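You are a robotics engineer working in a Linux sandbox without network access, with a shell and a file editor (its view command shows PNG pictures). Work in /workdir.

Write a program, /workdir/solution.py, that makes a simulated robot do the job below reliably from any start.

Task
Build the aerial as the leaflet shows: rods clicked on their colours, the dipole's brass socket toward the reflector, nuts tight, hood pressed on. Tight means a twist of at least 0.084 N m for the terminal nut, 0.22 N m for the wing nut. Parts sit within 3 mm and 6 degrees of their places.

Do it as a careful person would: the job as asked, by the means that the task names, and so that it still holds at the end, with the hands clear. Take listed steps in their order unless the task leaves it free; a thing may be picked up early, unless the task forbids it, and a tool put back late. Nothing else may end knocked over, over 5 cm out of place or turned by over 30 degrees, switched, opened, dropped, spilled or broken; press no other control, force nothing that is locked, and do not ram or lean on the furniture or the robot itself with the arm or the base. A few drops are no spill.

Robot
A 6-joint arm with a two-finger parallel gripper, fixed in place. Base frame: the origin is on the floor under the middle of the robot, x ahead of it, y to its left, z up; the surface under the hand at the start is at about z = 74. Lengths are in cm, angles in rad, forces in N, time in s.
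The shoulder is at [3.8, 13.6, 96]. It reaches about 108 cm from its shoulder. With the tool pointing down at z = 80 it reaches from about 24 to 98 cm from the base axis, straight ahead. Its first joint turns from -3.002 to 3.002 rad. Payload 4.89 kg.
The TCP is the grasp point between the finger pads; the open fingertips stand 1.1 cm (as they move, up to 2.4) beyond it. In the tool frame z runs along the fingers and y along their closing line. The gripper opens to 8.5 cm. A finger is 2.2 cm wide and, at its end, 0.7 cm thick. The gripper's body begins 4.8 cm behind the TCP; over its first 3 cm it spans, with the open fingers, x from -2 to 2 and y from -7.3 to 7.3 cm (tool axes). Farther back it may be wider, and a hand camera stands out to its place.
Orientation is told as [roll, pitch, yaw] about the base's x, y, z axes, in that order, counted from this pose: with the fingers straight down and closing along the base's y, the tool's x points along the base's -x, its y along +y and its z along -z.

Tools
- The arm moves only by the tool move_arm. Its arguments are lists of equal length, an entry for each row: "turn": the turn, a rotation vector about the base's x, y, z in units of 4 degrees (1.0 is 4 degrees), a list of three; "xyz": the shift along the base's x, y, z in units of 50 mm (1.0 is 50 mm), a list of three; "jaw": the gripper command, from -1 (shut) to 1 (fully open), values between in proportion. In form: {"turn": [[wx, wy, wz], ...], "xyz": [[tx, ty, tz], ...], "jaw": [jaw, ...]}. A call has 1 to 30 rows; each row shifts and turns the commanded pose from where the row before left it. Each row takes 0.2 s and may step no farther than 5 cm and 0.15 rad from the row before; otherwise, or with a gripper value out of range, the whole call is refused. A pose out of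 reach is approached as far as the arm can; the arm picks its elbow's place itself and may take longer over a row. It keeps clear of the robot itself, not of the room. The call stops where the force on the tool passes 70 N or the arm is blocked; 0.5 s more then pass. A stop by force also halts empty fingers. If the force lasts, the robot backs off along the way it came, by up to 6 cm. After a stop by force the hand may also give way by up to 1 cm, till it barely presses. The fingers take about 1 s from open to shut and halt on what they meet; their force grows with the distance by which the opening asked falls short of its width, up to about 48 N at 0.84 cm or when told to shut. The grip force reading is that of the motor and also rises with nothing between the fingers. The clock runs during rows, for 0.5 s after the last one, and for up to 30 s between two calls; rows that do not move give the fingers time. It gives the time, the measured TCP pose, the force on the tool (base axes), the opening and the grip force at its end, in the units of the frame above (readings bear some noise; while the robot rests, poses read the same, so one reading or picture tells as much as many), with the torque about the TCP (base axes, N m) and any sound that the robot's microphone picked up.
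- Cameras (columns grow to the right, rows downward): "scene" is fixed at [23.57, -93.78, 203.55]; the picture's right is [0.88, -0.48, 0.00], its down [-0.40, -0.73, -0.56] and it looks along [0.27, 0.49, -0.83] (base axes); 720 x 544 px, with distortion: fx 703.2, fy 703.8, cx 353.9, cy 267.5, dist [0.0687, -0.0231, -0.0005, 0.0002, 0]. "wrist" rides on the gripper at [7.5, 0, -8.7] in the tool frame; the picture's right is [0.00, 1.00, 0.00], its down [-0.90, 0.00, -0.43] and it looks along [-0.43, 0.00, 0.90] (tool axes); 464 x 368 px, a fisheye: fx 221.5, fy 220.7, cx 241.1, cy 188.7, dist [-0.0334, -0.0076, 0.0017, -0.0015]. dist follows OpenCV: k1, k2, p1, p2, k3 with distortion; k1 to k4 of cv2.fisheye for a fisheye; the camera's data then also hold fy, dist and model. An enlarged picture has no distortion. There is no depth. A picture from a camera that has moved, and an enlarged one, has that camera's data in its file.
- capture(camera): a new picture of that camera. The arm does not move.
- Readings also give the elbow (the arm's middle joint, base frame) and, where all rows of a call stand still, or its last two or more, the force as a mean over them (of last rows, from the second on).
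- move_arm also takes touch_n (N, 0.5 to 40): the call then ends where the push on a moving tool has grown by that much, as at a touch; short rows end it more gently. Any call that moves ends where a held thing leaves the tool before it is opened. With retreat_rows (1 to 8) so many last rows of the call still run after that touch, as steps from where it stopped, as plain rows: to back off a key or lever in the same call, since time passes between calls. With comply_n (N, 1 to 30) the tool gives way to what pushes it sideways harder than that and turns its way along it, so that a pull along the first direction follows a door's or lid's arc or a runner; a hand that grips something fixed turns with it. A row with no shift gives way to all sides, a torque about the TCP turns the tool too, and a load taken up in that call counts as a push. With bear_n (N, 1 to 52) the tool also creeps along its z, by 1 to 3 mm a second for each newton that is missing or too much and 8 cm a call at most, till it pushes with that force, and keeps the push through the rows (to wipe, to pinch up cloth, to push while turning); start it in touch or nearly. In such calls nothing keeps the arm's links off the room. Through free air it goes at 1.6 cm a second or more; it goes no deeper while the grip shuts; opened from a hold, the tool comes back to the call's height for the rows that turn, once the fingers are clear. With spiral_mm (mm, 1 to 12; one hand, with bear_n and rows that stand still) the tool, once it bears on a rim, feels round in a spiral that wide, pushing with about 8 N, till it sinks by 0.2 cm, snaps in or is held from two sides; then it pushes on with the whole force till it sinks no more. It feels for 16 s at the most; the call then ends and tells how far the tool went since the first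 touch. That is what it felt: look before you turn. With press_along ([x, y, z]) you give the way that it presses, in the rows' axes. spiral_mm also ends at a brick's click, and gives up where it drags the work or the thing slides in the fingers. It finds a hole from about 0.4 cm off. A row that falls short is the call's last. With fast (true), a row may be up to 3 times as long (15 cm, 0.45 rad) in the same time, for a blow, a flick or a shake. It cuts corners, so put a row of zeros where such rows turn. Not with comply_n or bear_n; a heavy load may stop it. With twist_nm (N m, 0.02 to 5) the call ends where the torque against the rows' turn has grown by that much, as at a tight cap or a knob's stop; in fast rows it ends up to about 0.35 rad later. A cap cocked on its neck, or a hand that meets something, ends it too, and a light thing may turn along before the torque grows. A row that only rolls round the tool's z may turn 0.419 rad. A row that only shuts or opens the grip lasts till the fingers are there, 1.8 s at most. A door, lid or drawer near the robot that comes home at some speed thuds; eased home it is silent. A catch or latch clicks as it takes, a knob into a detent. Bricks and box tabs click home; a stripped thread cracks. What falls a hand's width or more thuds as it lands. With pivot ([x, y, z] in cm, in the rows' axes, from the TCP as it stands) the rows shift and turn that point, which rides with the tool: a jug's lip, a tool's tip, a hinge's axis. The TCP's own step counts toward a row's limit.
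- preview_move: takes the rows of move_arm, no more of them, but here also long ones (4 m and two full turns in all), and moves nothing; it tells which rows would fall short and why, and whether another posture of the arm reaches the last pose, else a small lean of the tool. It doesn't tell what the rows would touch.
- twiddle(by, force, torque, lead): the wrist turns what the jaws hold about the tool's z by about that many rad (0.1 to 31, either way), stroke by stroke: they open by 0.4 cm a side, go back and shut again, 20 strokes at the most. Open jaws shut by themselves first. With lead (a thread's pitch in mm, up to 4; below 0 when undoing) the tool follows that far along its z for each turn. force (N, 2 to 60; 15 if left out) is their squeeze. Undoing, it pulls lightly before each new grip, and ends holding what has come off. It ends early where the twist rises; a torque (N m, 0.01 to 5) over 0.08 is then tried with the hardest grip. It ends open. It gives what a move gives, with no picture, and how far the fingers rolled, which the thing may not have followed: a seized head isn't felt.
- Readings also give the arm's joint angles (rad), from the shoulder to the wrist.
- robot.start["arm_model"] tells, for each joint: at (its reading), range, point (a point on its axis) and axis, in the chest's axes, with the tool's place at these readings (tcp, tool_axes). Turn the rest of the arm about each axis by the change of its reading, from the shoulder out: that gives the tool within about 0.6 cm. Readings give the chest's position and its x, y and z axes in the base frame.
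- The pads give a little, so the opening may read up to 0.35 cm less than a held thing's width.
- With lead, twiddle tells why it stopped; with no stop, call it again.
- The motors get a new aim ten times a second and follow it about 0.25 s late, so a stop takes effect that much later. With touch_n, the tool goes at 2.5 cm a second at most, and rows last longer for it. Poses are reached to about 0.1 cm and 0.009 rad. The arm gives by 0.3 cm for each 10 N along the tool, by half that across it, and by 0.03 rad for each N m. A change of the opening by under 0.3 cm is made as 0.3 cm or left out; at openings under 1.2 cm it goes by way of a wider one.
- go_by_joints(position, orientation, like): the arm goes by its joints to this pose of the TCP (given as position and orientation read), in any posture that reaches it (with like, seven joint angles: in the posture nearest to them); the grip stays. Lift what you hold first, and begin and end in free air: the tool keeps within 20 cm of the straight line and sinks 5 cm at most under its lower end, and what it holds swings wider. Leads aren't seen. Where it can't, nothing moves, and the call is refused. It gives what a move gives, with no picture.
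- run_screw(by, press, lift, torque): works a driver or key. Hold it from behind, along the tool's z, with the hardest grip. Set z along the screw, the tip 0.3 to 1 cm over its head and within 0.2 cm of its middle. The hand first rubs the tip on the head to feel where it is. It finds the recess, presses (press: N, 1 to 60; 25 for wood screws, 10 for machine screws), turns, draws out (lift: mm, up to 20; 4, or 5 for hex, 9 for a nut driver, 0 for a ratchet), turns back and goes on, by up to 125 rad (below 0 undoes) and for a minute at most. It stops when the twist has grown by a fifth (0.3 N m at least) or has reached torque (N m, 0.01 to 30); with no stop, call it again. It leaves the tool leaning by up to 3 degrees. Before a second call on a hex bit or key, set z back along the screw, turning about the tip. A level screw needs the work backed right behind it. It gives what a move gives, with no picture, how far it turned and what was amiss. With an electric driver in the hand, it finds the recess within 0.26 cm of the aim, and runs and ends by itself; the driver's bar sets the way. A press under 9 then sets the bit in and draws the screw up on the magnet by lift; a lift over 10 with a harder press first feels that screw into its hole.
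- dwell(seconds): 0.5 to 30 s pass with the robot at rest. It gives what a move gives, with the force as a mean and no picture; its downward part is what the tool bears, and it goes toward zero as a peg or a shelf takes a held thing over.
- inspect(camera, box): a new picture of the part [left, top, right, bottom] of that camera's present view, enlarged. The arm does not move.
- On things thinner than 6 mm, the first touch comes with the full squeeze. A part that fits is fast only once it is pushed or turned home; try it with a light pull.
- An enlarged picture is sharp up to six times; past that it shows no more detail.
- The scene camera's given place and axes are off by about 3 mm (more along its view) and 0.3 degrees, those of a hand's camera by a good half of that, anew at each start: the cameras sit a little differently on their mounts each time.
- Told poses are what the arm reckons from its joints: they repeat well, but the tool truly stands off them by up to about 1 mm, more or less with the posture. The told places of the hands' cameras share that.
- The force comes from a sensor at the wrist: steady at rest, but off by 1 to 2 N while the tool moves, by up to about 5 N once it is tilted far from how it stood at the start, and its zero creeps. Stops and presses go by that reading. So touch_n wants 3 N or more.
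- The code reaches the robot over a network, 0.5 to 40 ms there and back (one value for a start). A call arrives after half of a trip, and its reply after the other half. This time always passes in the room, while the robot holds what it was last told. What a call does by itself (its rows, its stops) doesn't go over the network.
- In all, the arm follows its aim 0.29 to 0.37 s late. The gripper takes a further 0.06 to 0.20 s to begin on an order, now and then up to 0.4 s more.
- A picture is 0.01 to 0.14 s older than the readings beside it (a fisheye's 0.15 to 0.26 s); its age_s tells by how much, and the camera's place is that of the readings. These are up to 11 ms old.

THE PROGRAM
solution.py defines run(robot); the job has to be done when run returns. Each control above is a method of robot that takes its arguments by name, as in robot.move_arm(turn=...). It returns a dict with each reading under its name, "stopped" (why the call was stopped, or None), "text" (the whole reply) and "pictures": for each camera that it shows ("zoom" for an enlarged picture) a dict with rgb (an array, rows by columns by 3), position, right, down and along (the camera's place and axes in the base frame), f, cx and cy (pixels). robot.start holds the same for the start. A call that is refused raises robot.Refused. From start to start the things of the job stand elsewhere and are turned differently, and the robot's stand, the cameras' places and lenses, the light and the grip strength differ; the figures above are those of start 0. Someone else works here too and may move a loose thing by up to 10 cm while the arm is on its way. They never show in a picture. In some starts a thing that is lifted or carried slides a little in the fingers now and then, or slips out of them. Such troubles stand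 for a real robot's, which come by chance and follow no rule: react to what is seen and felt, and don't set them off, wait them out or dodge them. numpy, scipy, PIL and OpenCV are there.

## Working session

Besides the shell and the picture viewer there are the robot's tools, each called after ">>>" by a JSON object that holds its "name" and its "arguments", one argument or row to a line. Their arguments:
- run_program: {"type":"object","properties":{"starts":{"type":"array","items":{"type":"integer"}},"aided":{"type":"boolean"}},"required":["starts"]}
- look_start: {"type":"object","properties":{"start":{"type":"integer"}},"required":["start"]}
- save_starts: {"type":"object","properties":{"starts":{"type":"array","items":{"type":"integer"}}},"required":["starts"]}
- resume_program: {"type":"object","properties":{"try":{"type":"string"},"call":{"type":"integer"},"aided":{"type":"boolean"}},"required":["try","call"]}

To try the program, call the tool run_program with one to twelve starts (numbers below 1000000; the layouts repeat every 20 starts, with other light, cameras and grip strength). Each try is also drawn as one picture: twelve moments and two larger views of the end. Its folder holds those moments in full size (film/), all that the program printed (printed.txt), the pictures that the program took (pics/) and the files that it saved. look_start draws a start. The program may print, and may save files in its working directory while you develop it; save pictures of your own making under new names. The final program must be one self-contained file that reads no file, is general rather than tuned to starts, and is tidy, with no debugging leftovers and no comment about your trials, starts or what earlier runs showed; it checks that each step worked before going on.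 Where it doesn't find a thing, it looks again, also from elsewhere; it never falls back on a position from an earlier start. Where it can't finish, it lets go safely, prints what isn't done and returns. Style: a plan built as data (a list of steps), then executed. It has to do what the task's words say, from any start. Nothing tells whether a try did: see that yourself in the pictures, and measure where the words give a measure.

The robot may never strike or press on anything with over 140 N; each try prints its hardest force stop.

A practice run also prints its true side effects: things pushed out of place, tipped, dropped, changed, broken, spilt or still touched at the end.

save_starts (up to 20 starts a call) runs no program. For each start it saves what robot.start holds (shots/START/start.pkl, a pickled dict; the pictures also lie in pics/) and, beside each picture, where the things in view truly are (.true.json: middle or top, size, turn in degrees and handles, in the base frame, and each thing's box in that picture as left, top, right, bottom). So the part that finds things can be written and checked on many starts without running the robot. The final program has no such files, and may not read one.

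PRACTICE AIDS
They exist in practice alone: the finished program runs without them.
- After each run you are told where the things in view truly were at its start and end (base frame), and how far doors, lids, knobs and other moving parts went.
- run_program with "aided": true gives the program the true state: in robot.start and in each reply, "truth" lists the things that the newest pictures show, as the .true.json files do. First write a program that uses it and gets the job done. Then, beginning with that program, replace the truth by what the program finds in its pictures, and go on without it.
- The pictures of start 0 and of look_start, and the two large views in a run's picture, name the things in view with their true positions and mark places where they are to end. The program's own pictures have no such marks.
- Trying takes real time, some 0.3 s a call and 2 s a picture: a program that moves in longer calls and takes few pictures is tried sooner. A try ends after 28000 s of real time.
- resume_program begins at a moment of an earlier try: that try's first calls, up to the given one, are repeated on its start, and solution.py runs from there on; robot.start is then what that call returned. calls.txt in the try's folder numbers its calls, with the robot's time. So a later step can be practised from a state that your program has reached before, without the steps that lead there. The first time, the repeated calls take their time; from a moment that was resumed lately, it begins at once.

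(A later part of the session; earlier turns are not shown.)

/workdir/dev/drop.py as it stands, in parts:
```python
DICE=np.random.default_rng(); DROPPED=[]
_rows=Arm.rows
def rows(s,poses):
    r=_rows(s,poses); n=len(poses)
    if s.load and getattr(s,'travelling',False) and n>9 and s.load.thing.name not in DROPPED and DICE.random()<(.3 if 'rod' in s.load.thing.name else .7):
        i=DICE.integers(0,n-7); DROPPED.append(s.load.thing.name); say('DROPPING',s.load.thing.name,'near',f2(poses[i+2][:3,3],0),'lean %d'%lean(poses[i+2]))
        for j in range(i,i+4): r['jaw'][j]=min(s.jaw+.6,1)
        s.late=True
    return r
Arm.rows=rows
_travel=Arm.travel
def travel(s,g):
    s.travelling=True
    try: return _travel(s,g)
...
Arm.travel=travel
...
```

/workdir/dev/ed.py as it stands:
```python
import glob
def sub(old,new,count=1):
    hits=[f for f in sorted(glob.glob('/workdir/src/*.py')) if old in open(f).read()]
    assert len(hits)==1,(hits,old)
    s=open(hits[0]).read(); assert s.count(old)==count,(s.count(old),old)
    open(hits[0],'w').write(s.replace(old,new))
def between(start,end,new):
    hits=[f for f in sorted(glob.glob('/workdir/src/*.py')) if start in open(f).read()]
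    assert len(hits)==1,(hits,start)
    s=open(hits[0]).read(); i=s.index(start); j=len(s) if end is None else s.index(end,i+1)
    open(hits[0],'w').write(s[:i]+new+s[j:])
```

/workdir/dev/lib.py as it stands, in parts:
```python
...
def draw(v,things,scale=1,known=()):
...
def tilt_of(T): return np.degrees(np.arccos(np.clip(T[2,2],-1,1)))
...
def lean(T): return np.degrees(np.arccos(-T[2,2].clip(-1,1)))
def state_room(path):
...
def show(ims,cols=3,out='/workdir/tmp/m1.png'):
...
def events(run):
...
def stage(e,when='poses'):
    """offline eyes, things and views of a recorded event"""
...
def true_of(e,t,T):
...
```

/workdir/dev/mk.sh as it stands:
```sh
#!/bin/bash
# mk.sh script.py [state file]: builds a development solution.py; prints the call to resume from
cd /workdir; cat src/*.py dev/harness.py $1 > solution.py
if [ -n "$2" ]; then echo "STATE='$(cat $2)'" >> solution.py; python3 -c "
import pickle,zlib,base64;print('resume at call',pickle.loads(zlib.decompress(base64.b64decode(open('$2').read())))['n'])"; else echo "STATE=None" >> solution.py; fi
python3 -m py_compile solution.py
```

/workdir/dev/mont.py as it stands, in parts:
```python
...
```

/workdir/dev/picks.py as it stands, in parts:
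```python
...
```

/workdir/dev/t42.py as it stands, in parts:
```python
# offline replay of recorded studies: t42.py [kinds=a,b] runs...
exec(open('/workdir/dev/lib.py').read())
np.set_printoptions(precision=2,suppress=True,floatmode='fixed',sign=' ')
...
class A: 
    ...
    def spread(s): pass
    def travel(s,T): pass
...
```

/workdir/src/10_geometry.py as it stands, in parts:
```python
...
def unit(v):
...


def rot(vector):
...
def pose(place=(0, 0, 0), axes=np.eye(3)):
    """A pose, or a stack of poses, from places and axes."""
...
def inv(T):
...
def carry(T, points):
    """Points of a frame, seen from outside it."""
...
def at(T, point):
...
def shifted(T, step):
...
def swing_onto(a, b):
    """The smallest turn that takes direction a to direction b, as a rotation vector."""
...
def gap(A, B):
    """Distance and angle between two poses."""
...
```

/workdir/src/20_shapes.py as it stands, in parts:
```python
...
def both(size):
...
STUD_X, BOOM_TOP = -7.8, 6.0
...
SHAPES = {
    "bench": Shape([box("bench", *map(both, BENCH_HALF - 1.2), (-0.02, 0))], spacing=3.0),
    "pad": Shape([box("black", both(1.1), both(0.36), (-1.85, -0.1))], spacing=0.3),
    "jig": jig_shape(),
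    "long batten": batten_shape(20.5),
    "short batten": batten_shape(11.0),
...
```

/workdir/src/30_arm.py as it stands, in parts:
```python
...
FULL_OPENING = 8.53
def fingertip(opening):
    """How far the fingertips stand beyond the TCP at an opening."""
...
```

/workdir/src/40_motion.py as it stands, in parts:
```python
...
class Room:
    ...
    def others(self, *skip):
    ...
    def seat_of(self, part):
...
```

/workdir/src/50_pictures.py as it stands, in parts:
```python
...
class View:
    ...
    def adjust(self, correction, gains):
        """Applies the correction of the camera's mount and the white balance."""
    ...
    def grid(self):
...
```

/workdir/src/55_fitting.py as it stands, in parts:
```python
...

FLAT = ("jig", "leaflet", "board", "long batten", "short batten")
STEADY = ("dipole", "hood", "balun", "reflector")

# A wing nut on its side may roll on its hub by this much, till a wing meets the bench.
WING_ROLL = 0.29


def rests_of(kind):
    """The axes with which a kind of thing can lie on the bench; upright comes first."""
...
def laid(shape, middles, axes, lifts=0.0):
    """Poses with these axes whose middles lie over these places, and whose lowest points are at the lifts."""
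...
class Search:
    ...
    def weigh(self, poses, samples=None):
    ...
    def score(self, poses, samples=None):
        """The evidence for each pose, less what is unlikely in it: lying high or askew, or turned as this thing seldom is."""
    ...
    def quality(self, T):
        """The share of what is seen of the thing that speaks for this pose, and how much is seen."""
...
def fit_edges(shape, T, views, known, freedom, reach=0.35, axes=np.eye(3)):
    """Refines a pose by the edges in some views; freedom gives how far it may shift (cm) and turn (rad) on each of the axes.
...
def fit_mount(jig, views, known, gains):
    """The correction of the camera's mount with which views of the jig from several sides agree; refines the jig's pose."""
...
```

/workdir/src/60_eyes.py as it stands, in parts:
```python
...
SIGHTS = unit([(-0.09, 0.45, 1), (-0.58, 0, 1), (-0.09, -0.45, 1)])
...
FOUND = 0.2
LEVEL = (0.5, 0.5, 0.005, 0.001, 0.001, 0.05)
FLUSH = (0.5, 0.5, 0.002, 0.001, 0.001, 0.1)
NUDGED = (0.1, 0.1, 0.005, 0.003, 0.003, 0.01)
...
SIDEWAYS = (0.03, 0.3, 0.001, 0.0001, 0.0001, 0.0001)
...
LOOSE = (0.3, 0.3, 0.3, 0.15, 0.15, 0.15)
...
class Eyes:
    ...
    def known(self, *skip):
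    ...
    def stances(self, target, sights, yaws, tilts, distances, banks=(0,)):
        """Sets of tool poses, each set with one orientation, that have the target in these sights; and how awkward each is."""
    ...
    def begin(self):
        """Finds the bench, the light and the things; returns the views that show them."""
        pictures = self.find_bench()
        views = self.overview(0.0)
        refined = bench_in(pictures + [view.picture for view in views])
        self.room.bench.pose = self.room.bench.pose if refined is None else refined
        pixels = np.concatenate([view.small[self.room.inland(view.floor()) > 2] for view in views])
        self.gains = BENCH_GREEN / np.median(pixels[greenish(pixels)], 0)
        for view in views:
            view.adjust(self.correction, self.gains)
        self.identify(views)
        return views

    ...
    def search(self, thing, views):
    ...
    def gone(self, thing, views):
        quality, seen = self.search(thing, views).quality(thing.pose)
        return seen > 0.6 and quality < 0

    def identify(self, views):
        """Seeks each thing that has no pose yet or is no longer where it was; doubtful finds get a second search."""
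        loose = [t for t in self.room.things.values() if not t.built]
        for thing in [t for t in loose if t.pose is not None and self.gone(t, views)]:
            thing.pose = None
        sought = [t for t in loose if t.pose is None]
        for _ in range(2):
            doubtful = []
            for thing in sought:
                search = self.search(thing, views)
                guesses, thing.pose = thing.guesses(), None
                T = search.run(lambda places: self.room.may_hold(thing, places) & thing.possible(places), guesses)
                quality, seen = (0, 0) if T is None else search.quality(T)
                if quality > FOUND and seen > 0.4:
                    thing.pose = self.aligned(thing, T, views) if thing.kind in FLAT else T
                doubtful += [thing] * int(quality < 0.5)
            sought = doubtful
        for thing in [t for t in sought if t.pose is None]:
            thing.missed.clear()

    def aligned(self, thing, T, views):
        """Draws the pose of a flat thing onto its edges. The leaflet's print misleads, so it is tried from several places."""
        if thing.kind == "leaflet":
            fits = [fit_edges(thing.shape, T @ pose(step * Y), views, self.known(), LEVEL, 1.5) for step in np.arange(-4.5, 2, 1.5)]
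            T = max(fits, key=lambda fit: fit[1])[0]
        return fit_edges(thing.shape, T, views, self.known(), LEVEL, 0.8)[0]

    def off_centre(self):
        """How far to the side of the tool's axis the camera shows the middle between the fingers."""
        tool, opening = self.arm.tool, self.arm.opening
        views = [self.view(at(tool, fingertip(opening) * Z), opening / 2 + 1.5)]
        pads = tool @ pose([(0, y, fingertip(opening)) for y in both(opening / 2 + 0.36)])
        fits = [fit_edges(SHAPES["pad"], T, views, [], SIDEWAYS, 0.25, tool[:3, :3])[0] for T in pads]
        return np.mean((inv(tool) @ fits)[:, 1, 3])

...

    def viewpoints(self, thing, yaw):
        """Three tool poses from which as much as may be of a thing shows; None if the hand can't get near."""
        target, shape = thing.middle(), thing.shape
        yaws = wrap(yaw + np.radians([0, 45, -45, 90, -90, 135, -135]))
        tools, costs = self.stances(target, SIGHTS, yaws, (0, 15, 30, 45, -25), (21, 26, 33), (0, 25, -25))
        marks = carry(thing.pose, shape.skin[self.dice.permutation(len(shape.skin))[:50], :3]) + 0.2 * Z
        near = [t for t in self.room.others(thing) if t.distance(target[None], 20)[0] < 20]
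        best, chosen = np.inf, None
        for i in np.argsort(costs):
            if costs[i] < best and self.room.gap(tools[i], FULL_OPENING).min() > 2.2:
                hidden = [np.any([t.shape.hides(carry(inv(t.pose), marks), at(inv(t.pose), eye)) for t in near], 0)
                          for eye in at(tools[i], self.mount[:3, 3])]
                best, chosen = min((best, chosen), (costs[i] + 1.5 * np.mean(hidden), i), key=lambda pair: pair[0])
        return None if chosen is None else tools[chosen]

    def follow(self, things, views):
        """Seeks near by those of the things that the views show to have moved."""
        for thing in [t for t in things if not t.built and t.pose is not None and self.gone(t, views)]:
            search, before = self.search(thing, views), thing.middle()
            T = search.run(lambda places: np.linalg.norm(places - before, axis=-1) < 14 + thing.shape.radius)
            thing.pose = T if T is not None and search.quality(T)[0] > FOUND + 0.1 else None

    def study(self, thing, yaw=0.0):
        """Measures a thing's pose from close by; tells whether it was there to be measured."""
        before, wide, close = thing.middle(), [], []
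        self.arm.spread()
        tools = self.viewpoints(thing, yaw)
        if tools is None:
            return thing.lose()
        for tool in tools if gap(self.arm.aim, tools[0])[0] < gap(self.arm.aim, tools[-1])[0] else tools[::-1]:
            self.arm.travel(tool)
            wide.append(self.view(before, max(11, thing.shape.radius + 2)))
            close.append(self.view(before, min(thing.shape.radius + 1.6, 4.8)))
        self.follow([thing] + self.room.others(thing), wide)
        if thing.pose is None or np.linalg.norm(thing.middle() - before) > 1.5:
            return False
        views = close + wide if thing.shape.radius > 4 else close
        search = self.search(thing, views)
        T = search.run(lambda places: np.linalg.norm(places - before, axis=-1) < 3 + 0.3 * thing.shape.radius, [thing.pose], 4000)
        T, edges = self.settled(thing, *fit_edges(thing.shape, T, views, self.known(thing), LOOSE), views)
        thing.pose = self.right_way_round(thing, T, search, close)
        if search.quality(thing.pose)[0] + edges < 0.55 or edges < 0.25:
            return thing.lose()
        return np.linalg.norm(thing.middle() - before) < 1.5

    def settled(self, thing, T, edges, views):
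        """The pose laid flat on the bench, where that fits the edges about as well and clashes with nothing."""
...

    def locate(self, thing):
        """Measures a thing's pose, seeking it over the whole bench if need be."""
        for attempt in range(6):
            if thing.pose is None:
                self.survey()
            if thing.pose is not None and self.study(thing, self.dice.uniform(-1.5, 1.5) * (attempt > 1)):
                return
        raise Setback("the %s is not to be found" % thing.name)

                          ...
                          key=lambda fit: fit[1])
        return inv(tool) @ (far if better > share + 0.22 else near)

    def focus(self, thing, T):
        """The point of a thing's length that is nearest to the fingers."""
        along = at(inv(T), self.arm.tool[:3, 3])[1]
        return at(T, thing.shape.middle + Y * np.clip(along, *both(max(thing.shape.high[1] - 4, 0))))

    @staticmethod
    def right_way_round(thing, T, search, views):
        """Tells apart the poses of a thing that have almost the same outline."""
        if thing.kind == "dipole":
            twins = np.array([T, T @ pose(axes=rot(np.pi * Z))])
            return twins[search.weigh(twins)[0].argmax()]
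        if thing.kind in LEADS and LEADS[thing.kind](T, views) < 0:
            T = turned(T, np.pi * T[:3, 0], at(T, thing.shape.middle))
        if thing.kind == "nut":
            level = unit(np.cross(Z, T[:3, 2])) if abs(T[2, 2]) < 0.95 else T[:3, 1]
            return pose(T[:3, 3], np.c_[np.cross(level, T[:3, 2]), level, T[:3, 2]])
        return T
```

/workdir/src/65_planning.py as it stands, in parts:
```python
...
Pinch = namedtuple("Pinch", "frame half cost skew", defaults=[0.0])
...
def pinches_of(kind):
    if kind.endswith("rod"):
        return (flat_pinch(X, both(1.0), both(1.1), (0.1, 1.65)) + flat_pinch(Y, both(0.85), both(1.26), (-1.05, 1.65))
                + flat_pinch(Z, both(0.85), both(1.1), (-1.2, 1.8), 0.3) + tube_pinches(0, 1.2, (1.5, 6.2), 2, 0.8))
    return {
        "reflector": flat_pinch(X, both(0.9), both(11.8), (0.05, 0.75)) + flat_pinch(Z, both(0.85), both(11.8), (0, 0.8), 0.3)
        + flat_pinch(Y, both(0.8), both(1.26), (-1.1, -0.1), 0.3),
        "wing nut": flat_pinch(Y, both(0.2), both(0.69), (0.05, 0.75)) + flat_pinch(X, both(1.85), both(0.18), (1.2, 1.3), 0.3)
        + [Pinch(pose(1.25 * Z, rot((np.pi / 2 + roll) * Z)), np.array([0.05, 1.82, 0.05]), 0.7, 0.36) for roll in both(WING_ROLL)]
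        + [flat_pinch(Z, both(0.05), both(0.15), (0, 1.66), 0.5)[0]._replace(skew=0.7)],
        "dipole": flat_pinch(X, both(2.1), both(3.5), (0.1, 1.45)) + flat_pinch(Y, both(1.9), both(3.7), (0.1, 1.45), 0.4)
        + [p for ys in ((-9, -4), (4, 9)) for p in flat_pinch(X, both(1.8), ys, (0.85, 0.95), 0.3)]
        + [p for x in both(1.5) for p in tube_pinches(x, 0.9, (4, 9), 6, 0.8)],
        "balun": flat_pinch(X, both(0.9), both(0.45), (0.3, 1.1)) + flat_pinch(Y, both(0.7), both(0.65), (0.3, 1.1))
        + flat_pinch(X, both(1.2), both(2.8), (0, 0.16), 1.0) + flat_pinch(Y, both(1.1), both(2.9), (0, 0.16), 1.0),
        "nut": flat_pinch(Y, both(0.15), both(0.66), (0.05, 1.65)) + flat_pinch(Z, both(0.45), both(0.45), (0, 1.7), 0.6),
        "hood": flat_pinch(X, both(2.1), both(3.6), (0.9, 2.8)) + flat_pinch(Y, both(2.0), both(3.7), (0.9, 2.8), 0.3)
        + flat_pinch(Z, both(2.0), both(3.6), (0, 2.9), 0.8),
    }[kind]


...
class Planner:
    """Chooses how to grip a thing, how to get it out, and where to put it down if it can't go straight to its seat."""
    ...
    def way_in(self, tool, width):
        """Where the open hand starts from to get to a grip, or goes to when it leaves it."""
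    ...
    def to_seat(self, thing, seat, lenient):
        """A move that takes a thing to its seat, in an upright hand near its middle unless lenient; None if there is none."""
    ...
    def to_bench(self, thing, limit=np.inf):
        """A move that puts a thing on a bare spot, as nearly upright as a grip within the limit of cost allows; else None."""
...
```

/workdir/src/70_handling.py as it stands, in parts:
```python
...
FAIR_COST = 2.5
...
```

```bash
cd /workdir && cat > tmp/e1.py <<'EOF'
import sys; sys.path.insert(0,'/workdir/dev')
from ed import *
between('    def off_centre(self):','    def viewpoints(self','''    @staticmethod
    def off_centre(view):
        """How far to the side of the tool's axis a view shows the middle between the fingers."""
        pads = view.tool @ pose([(0, y, fingertip(view.opening)) for y in both(view.opening / 2 + 0.36)])
        fits = [fit_edges(SHAPES["pad"], T, [view], [], SIDEWAYS, 0.25, view.tool[:3, :3])[0] for T in pads]
        return np.mean((inv(view.tool) @ fits)[:, 1, 3])

    def correct(self, correction, views):
        self.correction = correction
        for view in views:
            view.adjust(correction, self.gains)

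    def calibrate(self, earlier):
        """Sees the jig and the fingers from several sides, which tells how the camera sits; then corrects the poses."""
        jig, views, fingers = self.room.things["jig"], [], []
        for yaw, x in ((-1.6, 14.0), (0.0, 2.0), (1.6, 8.0)):
            target = at(jig.pose, (x, 0, BOOM_TOP))
            tools, costs = self.stances(target, SIGHTS, [yaw, 0.7 * yaw, 0.4 * yaw], (0, 15, 30), (19, 24))
            costs[self.room.gap(tools, FULL_OPENING).min(-1) < 2.5] = np.inf
            for tool in tools[costs.argmin()] if np.isfinite(costs.min()) else []:
                self.arm.travel(tool)
                views += [self.view(target, 10), self.view(target, 5)]
            fingers.append(self.view(at(self.arm.tool, fingertip(FULL_OPENING) * Z), FULL_OPENING / 2 + 1.5))
        self.correct(fit_mount(jig, views, self.known(jig), self.gains), fingers)
        aside = np.clip(np.median([self.off_centre(view) for view in fingers]), -0.15, 0.15)
        self.correct(shifted(self.correction, -aside * Y), earlier + views)
        jig.pose = fit_edges(jig.shape, jig.pose, views, self.known(jig), LEVEL, 0.2)[0]
        for thing in self.room.others(jig):
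            freedom = LEVEL if thing.kind in FLAT else LOOSE
            thing.pose = fit_edges(thing.shape, thing.pose, earlier, self.known(thing), freedom, 0.6)[0]

''')
sub('''        for view in views:
            view.adjust(self.correction, self.gains)
        self.identify(views)''','''        self.correct(self.correction, views)
        self.identify(views)''')
sub('''        T, edges = self.settled(thing, *fit_edges(thing.shape, T, views, self.known(thing), LOOSE), views)
''','''        fits = [self.settled(thing, *fit_edges(thing.shape, T, views, self.known(thing), LOOSE), views)]
        fits += self.on_its_sides(thing, T, search, views) if thing.kind == "reflector" else []
        T, edges = max(fits, key=lambda fit: search.quality(fit[0])[0] + fit[1])
''')
sub('''    def locate(self, thing):''','''    def on_its_sides(self, thing, T, search, views):
        """Fits of the reflector near a pose, lying on either side: its flank, which mirrors the bench, can pass for its top."""
        across = unit(np.cross(T[:3, 1], Z))
        middles = at(T, thing.shape.middle) + spread(1.6, 0.1)[:, None] * across
        sides = np.c_[across, np.cross(Z, across), Z] @ rests_of(thing.kind)[1:3]
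        rows = [laid(thing.shape, middles, np.tile(axes, (len(middles), 1, 1))) for axes in sides]
        return [fit_edges(thing.shape, row[search.score(row).argmax()], views, self.known(thing), FLUSH) for row in rows]

    def locate(self, thing):''')
sub('''        if thing.kind == "dipole":
            twins = np.array([T, T @ pose(axes=rot(np.pi * Z))])
            return twins[search.weigh(twins)[0].argmax()]''','''        if thing.kind == "dipole" or thing.kind == "reflector" and abs(T[2, 2]) < 0.5:
            twins = np.array([T, T @ (pose(axes=rot(np.pi * Z)) if thing.kind == "dipole" else pose(0.8 * Z, rot(np.pi * Y)))])
            return twins[search.weigh(twins)[0].argmax()]''')
EOF
python3 tmp/e1.py && grep -n "def spread" -A4 src/10_geometry.py && K=reflector timeout 560 python3 dev/t42.py runs/050_start103 runs/050_start101 runs/050_start105 runs/050_start107 runs/045_start8[169]
```

```text
(no output)
```

```bash
cd /workdir && grep -n "def spread" -A4 src/*.py | head -20; K=reflector timeout 560 python3 dev/t42.py runs/050_start103 runs/050_start101 runs/050_start105 runs/050_start107 runs/045_start8[169]
```

```text
src/20_shapes.py:22:def spread(half, spacing, ends=False):
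src/20_shapes.py-23-    """Evenly spread places between -half and half."""
src/20_shapes.py-24-    n = int(np.ceil(2 * half / spacing - 1e-6))
src/20_shapes.py-25-    return np.linspace(-half, half, n + 1) if ends else (np.arange(n) + 0.5) * 2 * half / n - half
src/20_shapes.py-26-
--
src/30_arm.py:112:    def spread(self):
src/30_arm.py-113-        """Has the fingers open wide during the next move, after rising to where there is room for that."""
src/30_arm.py-114-        lifts = shifted(self.aim, np.array([0, 2, 4, 7, 11])[:, None] * Z)
src/30_arm.py-115-        roomy = np.argmax(self.room.hand_gap(lifts, FULL_OPENING) > 1.0) if self.jaw < 1 else 0
src/30_arm.py-116-        if roomy:
03 140 reflector  True new [-0.01 -0.10  0.00]   0 old [-0.01 -0.10  0.00]   0 0
03 177 reflector  True new [ 0.02 -0.05  0.00]   0 old [-1.14 -0.16  0.10] -89 90
03 193 reflector  True new [-0.02 -0.10  0.00]   0 old [-1.15 -0.47  0.10] -89 90
03 209 reflector  True new [-0.05 -0.06  0.00]   0 old [-1.31  0.12  0.21] -82 90
03 225 reflector  True new [ 0.01 -0.07 -0.00]   0 old [-1.22 -0.14  0.21] -82 90
03 261 reflector  True new [-0.06 -0.11 -0.00]   0 old [-0.06 -0.11 -0.00]   0 180
03 283 reflector  True new [-1.17  0.88  0.00]   0 old [-1.72  0.74  0.21] -83 90
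03 308 reflector  True new [-0.03 -0.07 -0.00]   0 old [-0.95  0.84  0.14] -88 90
03 322 reflector  True new [ 0.05  1.18  0.00]   0 old [-0.27  1.01  0.13] -88 90
03 n 9 shown 9
01 100 reflector  True new [-0.07 -0.18 -0.00]   0 old [-0.07 -0.18 -0.00]   0 0
01 121 reflector  True new [-0.10 -0.11 -0.00]   0 old [-0.10 -0.11 -0.00]   0 0
01 158 reflector  True new [-0.01 -0.14 -0.00]   0 old [-0.01 -0.14 -0.00]   0 0
01 n 3 shown 3
05 93 reflector  True new [-0.46 -0.09  0.01]   0 old [-0.44 -0.08  0.00]   0 0
05 n 1 shown 1
07 137 reflector  True new [-0.17  0.08  0.01]   1 old [-0.17  0.08  0.01]   1 0
07 n 1 shown 1
81 100 reflector  True new [-0.01  0.07  0.00]   0 old [-0.01  0.07  0.00]   0 0
81 122 reflector  True new [-0.05  0.14 -0.00]   0 old [-0.05  0.14 -0.00]   0 0
81 n 2 shown 2
86 165 reflector  True new [ 0.04  0.15  0.00]   0 old [ 0.04  0.15  0.00]   0 10
86 n 1 shown 1
89 120 reflector  True new [-0.09  0.09  0.00]   0 old [-0.09  0.09  0.00]   0 0
89 n 1 shown 1
```

```bash
cd /workdir && cat > dev/t57.py <<'EOF'
# leg side of the reflector on its side
exec(open('/workdir/dev/lib.py').read())
np.set_printoptions(precision=2,suppress=True,floatmode='fixed',sign=' ')
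class A: 
    aim=np.eye(4)
    def spread(s): pass
    def travel(s,T): pass
ims=[]
for e in [e for e in events('runs/050_start103') if e['what']=='study' and e['name']=='reflector' and e['n'] in (177,193,209,225,283,308,322)]:
    E,TH,V=stage(e,'poses'); t=TH['reflector']; it=iter(V); E.arm=A(); E.viewpoints=lambda *a:np.array([np.eye(4)]*3); E.view=lambda *a:next(it)
    E.study(t); tr=true_of(e,t,t.pose); tw=np.array([t.pose,t.pose@pose(.8*Z,rot(np.pi*Y))]); S=E.search(t,V[1::2]+V[::2])
    print(e['n'],'err',[np.linalg.norm(at(T,t.shape.middle)-tr['centre']).round(2) for T in tw],'weigh',S.weigh(tw).ravel(),'edges',[round(fit_edges(t.shape,T,V[1::2],E.known(t),NUDGED,.1)[1],2) for T in tw])
    if e['n'] in (177,283,322): ims+=[draw(v,[t]) for v in V[1::2]]
show(ims,3)
EOF
timeout 300 python3 dev/t57.py; grep -n "def saddle" -A4 src/20_shapes.py
```

```text
177 err [np.float64(0.06), np.float64(1.19)] weigh [ 1.47  1.32  1.66  1.68] edges [np.float64(0.63), np.float64(0.54)]
193 err [np.float64(0.11), np.float64(1.23)] weigh [ 1.30  1.20  1.68  1.69] edges [np.float64(0.65), np.float64(0.58)]
209 err [np.float64(0.08), np.float64(1.25)] weigh [ 0.93  0.83  1.67  1.67] edges [np.float64(0.69), np.float64(0.6)]
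225 err [np.float64(0.07), np.float64(1.19)] weigh [ 0.49  0.40  1.59  1.61] edges [np.float64(0.66), np.float64(0.58)]
283 err [np.float64(1.47), np.float64(0.9)] weigh [ 1.34  1.34  1.71  1.70] edges [np.float64(0.62), np.float64(0.6)]
308 err [np.float64(0.08), np.float64(1.14)] weigh [ 1.56  1.38  1.70  1.71] edges [np.float64(0.82), np.float64(0.74)]
322 err [np.float64(1.18), np.float64(0.37)] weigh [ 1.34  1.33  1.69  1.68] edges [np.float64(0.71), np.float64(0.74)]
159:def saddle(colour, length):
160-    """The two legs with which a part straddles the boom."""
161-    return [box(colour, both(length / 2), (s * 0.78, s * 1.26), (-1.2, 0), 0.12) for s in both(1)]
162-
163-
```

View /workdir/tmp/m1.png

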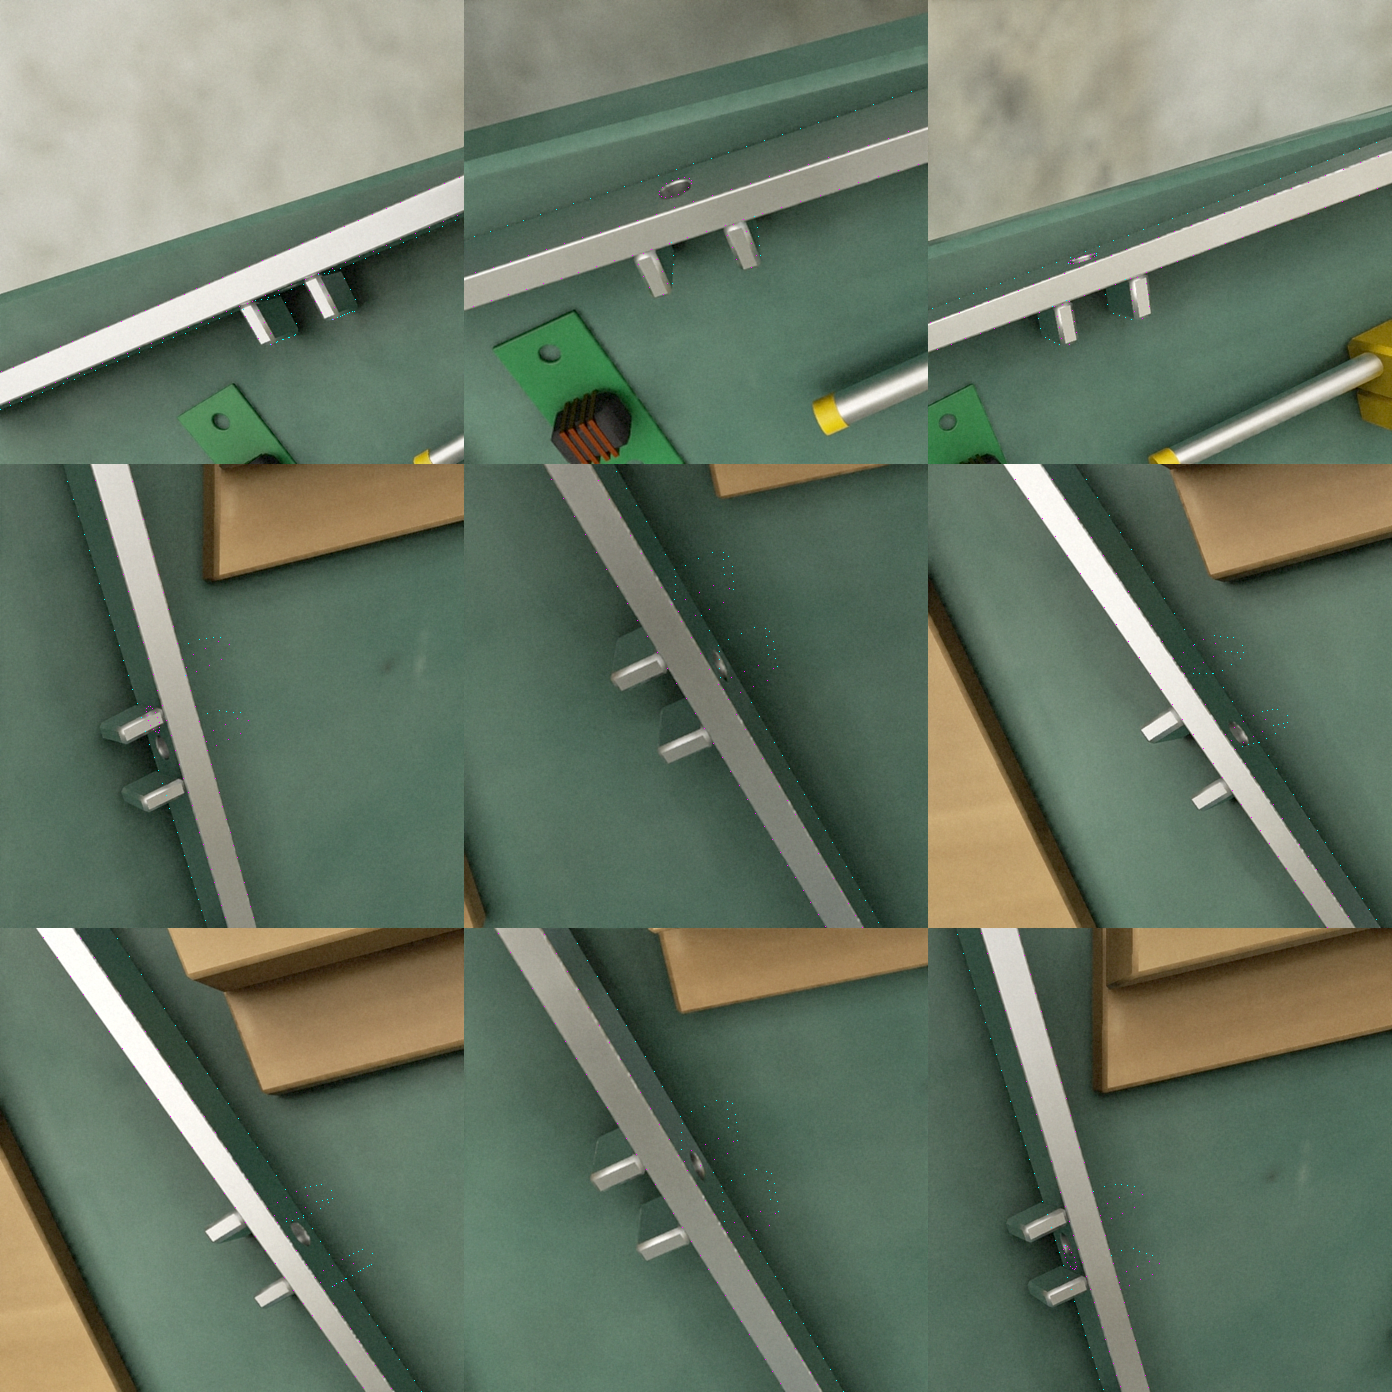

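```bash
cd /workdir && cat > tmp/e1.py <<'EOF'
import sys; sys.path.insert(0,'/workdir/dev')
from ed import *
between('        across = unit(np.cross(T[:3, 1], Z))','    def locate(self','''        across = unit(np.cross(T[:3, 1], Z))
        level = np.c_[across, np.cross(Z, across), Z]
        middles = carry(pose(at(T, thing.shape.middle), level), [(x, y, 0) for x in spread(1.6, 0.1) for y in spread(1.6, 0.15)])
        grids = [laid(thing.shape, middles, np.tile(level @ rest, (len(middles), 1, 1))) for rest in rests_of(thing.kind)[1:3]]
        return [fit_edges(thing.shape, grid[search.score(grid).argmax()], views, self.known(thing), FLUSH) for grid in grids]

''')
sub('''        if thing.kind == "dipole" or thing.kind == "reflector" and abs(T[2, 2]) < 0.5:
            twins = np.array([T, T @ (pose(axes=rot(np.pi * Z)) if thing.kind == "dipole" else pose(0.8 * Z, rot(np.pi * Y)))])
''','''        if thing.kind == "dipole":
            twins = np.array([T, T @ pose(axes=rot(np.pi * Z))])
''')
EOF
python3 tmp/e1.py; K=reflector timeout 560 python3 dev/t42.py runs/050_start103 runs/050_start105 runs/050_start107; timeout 200 python3 dev/t57.py
```

```text
03 140 reflector  True new [-0.01 -0.10  0.00]   0 old [-0.01 -0.10  0.00]   0 0
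03 177 reflector  True new [ 0.02 -0.05  0.00]   0 old [-1.14 -0.16  0.10] -89 90
03 193 reflector  True new [-0.02 -0.10  0.00]   0 old [-1.15 -0.47  0.10] -89 90
03 209 reflector  True new [-0.05 -0.06  0.00]   0 old [-1.31  0.12  0.21] -82 90
03 225 reflector  True new [ 0.01 -0.07 -0.00]   0 old [-1.22 -0.14  0.21] -82 90
03 261 reflector  True new [-0.06 -0.11 -0.00]   0 old [-0.06 -0.11 -0.00]   0 180
03 283 reflector  True new [-0.06 -0.06  0.00]   0 old [-1.72  0.74  0.21] -83 90
03 308 reflector  True new [-0.03 -0.07 -0.00]   0 old [-0.95  0.84  0.14] -88 90
03 322 reflector  True new [-0.06 -0.10  0.00]   0 old [-0.27  1.01  0.13] -88 90
03 n 9 shown 9
05 93 reflector  True new [-0.46 -0.09  0.01]   0 old [-0.44 -0.08  0.00]   0 0
05 n 1 shown 1
07 137 reflector  True new [-0.17  0.08  0.01]   1 old [-0.17  0.08  0.01]   1 0
07 n 1 shown 1
177 err [np.float64(0.06), np.float64(1.19)] weigh [ 1.47  1.32  1.66  1.68] edges [np.float64(0.63), np.float64(0.54)]
193 err [np.float64(0.11), np.float64(1.23)] weigh [ 1.30  1.20  1.68  1.69] edges [np.float64(0.65), np.float64(0.59)]
209 err [np.float64(0.08), np.float64(1.25)] weigh [ 0.93  0.83  1.67  1.67] edges [np.float64(0.69), np.float64(0.6)]
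225 err [np.float64(0.07), np.float64(1.19)] weigh [ 0.49  0.40  1.59  1.61] edges [np.float64(0.65), np.float64(0.58)]
283 err [np.float64(0.09), np.float64(1.16)] weigh [ 1.49  1.39  1.63  1.74] edges [np.float64(0.7), np.float64(0.63)]
308 err [np.float64(0.08), np.float64(1.14)] weigh [ 1.56  1.38  1.70  1.71] edges [np.float64(0.82), np.float64(0.74)]
322 err [np.float64(0.11), np.float64(1.12)] weigh [ 1.54  1.36  1.69  1.70] edges [np.float64(0.81), np.float64(0.73)]
```

```bash
cd /workdir && cat dev/t27.py; timeout 100 python3 dev/t27.py runs/050_start105 93; grep -n "reflector" runs/050_start105/log.txt | cut -c1-200 | head -20
```

```text
exec(open('/workdir/dev/lib.py').read())
run,n=sys.argv[1],int(sys.argv[2])
e=[e for e in events(run) if e['shots'] and e['shots'][0][0]<=n<=e['shots'][-1][0]][0]
E,TH,V=stage(e,'after'); t=TH[e['name']]
print(e['what'],e['name'],t.pose is not None and (t.middle().round(2),tilt_of(t.pose)),t.pose is not None and true_of(e,t,t.pose))
show([draw(v,[x for x in TH.values()]) for v in V[1::2]+V[::2]],min(3,len(V)))
study reflector (array([68.56, 24.42, 75.6 ]), np.float64(0.6629182124704426)) {'name': 'reflector bar', 'centre': [69.0, 24.5, 75.6], 'size': [1.8, 24.0, 2.0], 'yaw': -67.0, 'tilt': 0, 'foot_top_z': [74.6, 76.6]}
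11:  91 === done True make_room reflector t 122.8 cpu 32
12: 100 study reflector True [68.6 24.4 75.6] tilt 0 lift 0.59 ERR [-0.44 -0.08 0.00] tilt 1/0
13: 100 pick reflector w1.80 lean 0/0 hold [-2.52 0.00 2.33] out [-8.6 -5.2 0.6] to [71.3 37.9 80.0] tilt 0
15: 108   in_hand reflector near [0.00 0.11 0.00][0.0 -0.0 0.0] 0.46 far [-0.36 0.12 -0.12][0.0 -0.8 0.0] 0.67 ERR [-0.50 0.16 -0.01] tilt 0/1
18: 115   brought reflector [-0.03 0.45 -0.01]
19: 118 === done True lay_on reflector t 171.5 cpu 41
```

View /workdir/tmp/m1.png

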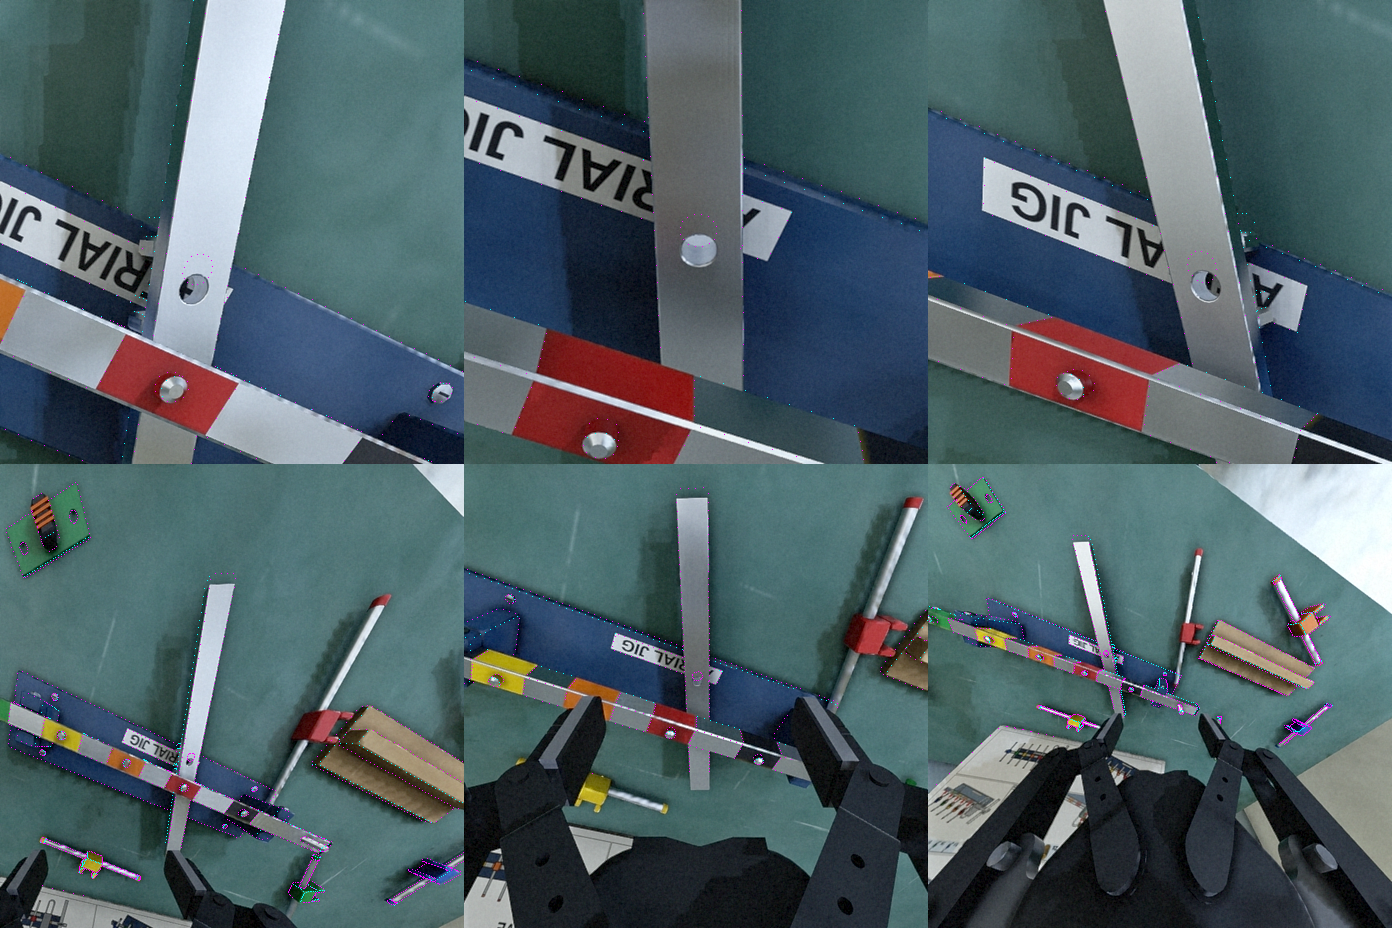

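```bash
cd /workdir && cat > tmp/e1.py <<'EOF'
import sys; sys.path.insert(0,'/workdir/dev')
from ed import *
between('    def on_its_sides(','    def locate(self','''    def rivals(self, thing, T, search, views):
        """More fits of the reflector: it has few marks along its length, and its mirroring flank can pass for its top."""
        shape, known, across = thing.shape, self.known(thing), unit(np.cross(T[:3, 1], Z))
        level = np.c_[across, np.cross(Z, across), Z]
        middles = carry(pose(at(T, shape.middle), level), [(x, y, 0) for x in spread(1.6, 0.1) for y in spread(1.6, 0.15)])
        grids = [laid(shape, middles, np.tile(level @ rest, (len(middles), 1, 1))) for rest in rests_of(thing.kind)[1:3]]
        return ([fit_edges(shape, grid[search.score(grid).argmax()], views, known, FLUSH) for grid in grids]
                + [self.settled(thing, *fit_edges(shape, T @ pose(y * Y), views, known, LOOSE), views) for y in both(0.45)])

''')
sub("self.on_its_sides(","self.rivals(")
EOF
python3 tmp/e1.py; (K=reflector timeout 560 python3 dev/t42.py runs/050_start10[3571] > tmp/a.txt &  K=reflector timeout 560 python3 dev/t42.py runs/04[45]_start* > tmp/b.txt 2>&1; wait); grep -hv " n " tmp/a.txt tmp/b.txt
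```

```text
01 100 reflector  True new [-0.07 -0.18 -0.00]   0 old [-0.07 -0.18 -0.00]   0 0
01 121 reflector  True new [-0.10 -0.11 -0.00]   0 old [-0.10 -0.11 -0.00]   0 0
01 158 reflector  True new [-0.01 -0.14 -0.00]   0 old [-0.01 -0.14 -0.00]   0 0
03 140 reflector  True new [-0.01 -0.10  0.00]   0 old [-0.01 -0.10  0.00]   0 0
03 177 reflector  True new [ 0.02 -0.05  0.00]   0 old [-1.14 -0.16  0.10] -89 90
03 193 reflector  True new [-0.02 -0.10  0.00]   0 old [-1.15 -0.47  0.10] -89 90
03 209 reflector  True new [-0.05 -0.06  0.00]   0 old [-1.31  0.12  0.21] -82 90
03 225 reflector  True new [ 0.01 -0.07 -0.00]   0 old [-1.22 -0.14  0.21] -82 90
03 261 reflector  True new [-0.06 -0.11 -0.00]   0 old [-0.06 -0.11 -0.00]   0 180
03 283 reflector  True new [-0.06 -0.06  0.00]   0 old [-1.72  0.74  0.21] -83 90
03 308 reflector  True new [-0.03 -0.07 -0.00]   0 old [-0.95  0.84  0.14] -88 90
03 322 reflector  True new [-0.06 -0.10  0.00]   0 old [-0.27  1.01  0.13] -88 90
05 93 reflector  True new [ 0.01  0.11  0.01]   0 old [-0.44 -0.08  0.00]   0 0
07 137 reflector  True new [-0.17  0.08  0.01]   1 old [-0.17  0.08  0.01]   1 0
74 99 reflector  True new [ 0.09 -0.07 -0.03]   0 old [ 0.09 -0.07 -0.03]   0 8
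74 121 reflector  True new [ 0.01 -0.03 -0.01]   0 old [ 0.01 -0.03 -0.01]   0 0
77 121 reflector  True new [ 0.11  0.03 -0.00]   0 old [ 0.11  0.03  0.00]   0 0
78 166 reflector  True new [-0.14 -0.04  0.00]   0 old [-0.14 -0.04  0.00]   0 0
79 120 reflector  True new [-0.12 -0.08 -0.02]   0 old [ 0.00 -0.07 -0.03]   0 0
80 121 reflector  True new [-0.04  0.01  0.00]   0 old [-0.04  0.01  0.00]   0 0
81 100 reflector  True new [-0.01  0.08  0.00]   0 old [-0.01  0.07  0.00]   0 0
81 122 reflector  True new [-0.05  0.14 -0.00]   0 old [-0.05  0.14 -0.00]   0 0
Traceback (most recent call last):
  File "/workdir/dev/t42.py", line 10, in <module>
    EV=[e for e in events(run) if e['what']=='study' and len(e['files'])==6 and None not in e['files']]; n=bad=0
                   ~~~~~~^^^^^
  File "<string>", line 109, in events
  File "<string>", line 85, in zooms
FileNotFoundError: [Errno 2] No such file or directory: 'runs/045_start82/calls.txt'
```

```bash
cd /workdir && cat > dev/t58.py <<'EOF'
# rolled wing nut: which grips the planner takes
exec(open('/workdir/dev/lib.py').read())
np.set_printoptions(precision=2,suppress=True,linewidth=200)
room=state_room('runs/042_start74/state_03.txt')
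for n,t in room.things.items():
    if n not in('jig','leaflet'): t.pose=None
dice=np.random.default_rng(0); t=room.things['wing nut']; sh=t.shape
for a in (0,.15,.29):
  u=np.array([np.sin(a),np.cos(a),0])
  for place in ([80,5,0],[45,5,0],[95,20,0],[60,5,0]):
    t.pose=laid(sh,np.array(place,float),rot(dice.uniform(-3,3)*Z)@rot(swing_onto(u,Z))); P=Planner(room); s=''
    for k in range(5):
        if P.to_seat(t,room.seat_of(t),k>1) is not None: s+='S'; break
        m=P.to_bench(t,FAIR_COST+.5*k)
        if m is None: s+='X'; break
        s+='w%.2f %d/%d %d> '%(m.width,lean(m.way_in[1]),lean(m.target@inv(m.hold)),tilt_of(m.target)); rest=max(rests_of(t.kind),key=lambda a:a[2]@m.target[2,:3]); t.pose=laid(sh,at(m.target,sh.middle),rot(swing_onto(m.target[:3,:3]@rest[2],Z))@m.target[:3,:3])
    print(a,place,s,flush=True)
EOF
timeout 200 python3 dev/t58.py; timeout 60 python3 dev/picks.py "wing" runs/04[2-9]* runs/05*; grep -h "study wing" runs/04[2-9]*/log.txt | awk '{print $NF}' | sort | uniq -c
```

```text
0 [80, 5, 0] w3.70 39/21 28> S
0 [45, 5, 0] w3.70 4/56 28> S
0 [95, 20, 0] w3.70 9/51 28> S
0 [60, 5, 0] w3.70 9/51 28> S
0.15 [80, 5, 0] w3.70 31/31 28> S
0.15 [45, 5, 0] w3.70 50/11 28> S
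0.15 [95, 20, 0] w3.70 8/61 28> S
0.15 [60, 5, 0] w3.70 50/11 28> S
0.29 [80, 5, 0] w3.64 0/62 28> S
0.29 [45, 5, 0] w3.64 0/62 28> S
0.29 [95, 20, 0] w1.66 16/18 108> w3.70 44/46 28> S
0.29 [60, 5, 0] w3.64 0/62 28> S
('wing nut', '1.38', 180, 0) {'ok': 1} []
('wing nut', '1.66', 90, 15) {'ok': 4} []
('wing nut', '3.64', 90, 0) {'ok': 1, 'close': 4, 'met': 1} ['105', '107']
('wing nut', '3.64', 90, 30) {'met': 1, 'close': 3} ['107']
('wing nut', '3.64', 90, 45) {'close': 1, 'met': 2, 'ok': 1} ['105', '107']
('wing nut', '3.70', 0, 0) {'ok': 20, 'other': 1, 'slip': 1} ['105', '76']
('wing nut', '3.70', 90, 15) {'ok': 16, 'other': 1, 'slip': 1} ['74', '81']
('wing nut', '3.70', 90, 45) {'ok': 3} []
('wing nut', '3.70', 120, 0) {'ok': 3} []
('wing nut', '3.70', 120, 45) {'slip0': 1, 'ok': 4, 'close': 3} ['105', '81', '88']
('wing nut', '3.70', 120, 60) {'ok': 6} []
('wing nut', '3.70', 180, 0) {'ok': 1} []
      3 -0.00
     11 0.00
      3 0.01
      1 0.76
      1 0.77
     12 0/0
      1 1/0
      5 120/120
      1 123/120
      1 126/120
      4 89/90
     33 90/90
      1 False
     33 None
```

```bash
cd /workdir && cat > tmp/e1.py <<'EOF'
import sys; sys.path.insert(0,'/workdir/dev')
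from ed import *
sub('''        + [Pinch(pose(1.25 * Z, rot((np.pi / 2 + roll) * Z)), np.array([0.05, 1.82, 0.05]), 0.7, 0.36) for roll in both(WING_ROLL)]
''','')
sub('''# A wing nut on its side may roll on its hub by this much, till a wing meets the bench.
WING_ROLL = 0.29
''','''# A wing nut on its side may roll on its hub by this much, till a wing meets the bench.
WING_ROLL = 0.29
''')
EOF
python3 tmp/e1.py; timeout 200 python3 dev/t58.py; cat > dev/t59.py <<'EOF'
# quality of the other things in the wide views of studies
exec(open('/workdir/dev/lib.py').read())
import collections
Q=collections.defaultdict(list)
for run in sys.argv[1:]:
    for e in [e for e in events(run) if e['what']=='study' and len(e['files'])==6 and None not in e['files']][::2]:
        E,TH,V=stage(e,'poses')
        for t in TH.values():
            if t.pose is not None and not t.built and t.kind in FLAT:
                q,s=E.search(t,V[::2]).quality(t.pose)
                if s>.6: Q[t.kind].append(q); (q<.4) and print(run[-3:],e['n'],t.name,'%.2f %.1f'%(q,s))
for k,v in Q.items(): print(k,len(v),np.percentile(v,[0,5,25,50,100]).round(2))
EOF
timeout 300 python3 dev/t59.py runs/050_start10[1257] runs/045_start8[169]
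```

```text
0 [80, 5, 0] w3.70 39/21 28> S
0 [45, 5, 0] w3.70 4/56 28> S
0 [95, 20, 0] w3.70 9/51 28> S
0 [60, 5, 0] w3.70 9/51 28> S
0.15 [80, 5, 0] w3.70 31/31 28> S
0.15 [45, 5, 0] w3.70 50/11 28> S
0.15 [95, 20, 0] w3.70 8/61 28> S
0.15 [60, 5, 0] w3.70 50/11 28> S
0.29 [80, 5, 0] w1.66 16/18 108> w3.70 49/41 28> S
0.29 [45, 5, 0] w1.66 16/18 108> w3.70 54/36 28> S
0.29 [95, 20, 0] w1.66 16/18 108> w3.70 44/46 28> S
0.29 [60, 5, 0] w1.66 16/18 108> w3.70 54/36 28> S
107 232 board 0.04 2.2
107 260 board 0.04 2.2
107 291 board 0.03 2.1
107 321 board -0.26 2.1
board 26 [-0.26  0.03  0.9   0.91  0.97]
short batten 32 [0.69 0.77 0.87 0.91 0.96]
long batten 23 [0.85 0.87 0.91 0.94 0.97]
```

```bash
cd /workdir && cat > tmp/e1.py <<'EOF'
import sys; sys.path.insert(0,'/workdir/dev')
from ed import *
sub('''FLAT = ("jig", "leaflet", "board", "long batten", "short batten")
''','''WOODEN = ("board", "long batten", "short batten")
FLAT = ("jig", "leaflet", *WOODEN)
''')
sub("return seen > 0.6 and quality < 0\n","return seen > 0.6 and quality < (0.45 if thing.kind in WOODEN else 0)\n")
sub('''            thing.pose = T if T is not None and search.quality(T)[0] > FOUND + 0.1 else None
''','''            thing.pose = self.aligned(thing, T, views) if T is not None and search.quality(T)[0] > FOUND + 0.1 else None
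''')
sub('''                    thing.pose = self.aligned(thing, T, views) if thing.kind in FLAT else T
''','''                    thing.pose = self.aligned(thing, T, views)
''')
sub('''        return fit_edges(thing.shape, T, views, self.known(), LEVEL, 0.8)[0]
''','''        return fit_edges(thing.shape, T, views, self.known(thing), LEVEL, 0.8)[0] if thing.kind in FLAT else T
''')
sub("T @ pose(step * Y), views, self.known(), LEVEL, 1.5)","T @ pose(step * Y), views, self.known(thing), LEVEL, 1.5)")
EOF
python3 tmp/e1.py
dev/mk.sh dev/drop.py
```

```text
(no output)
```

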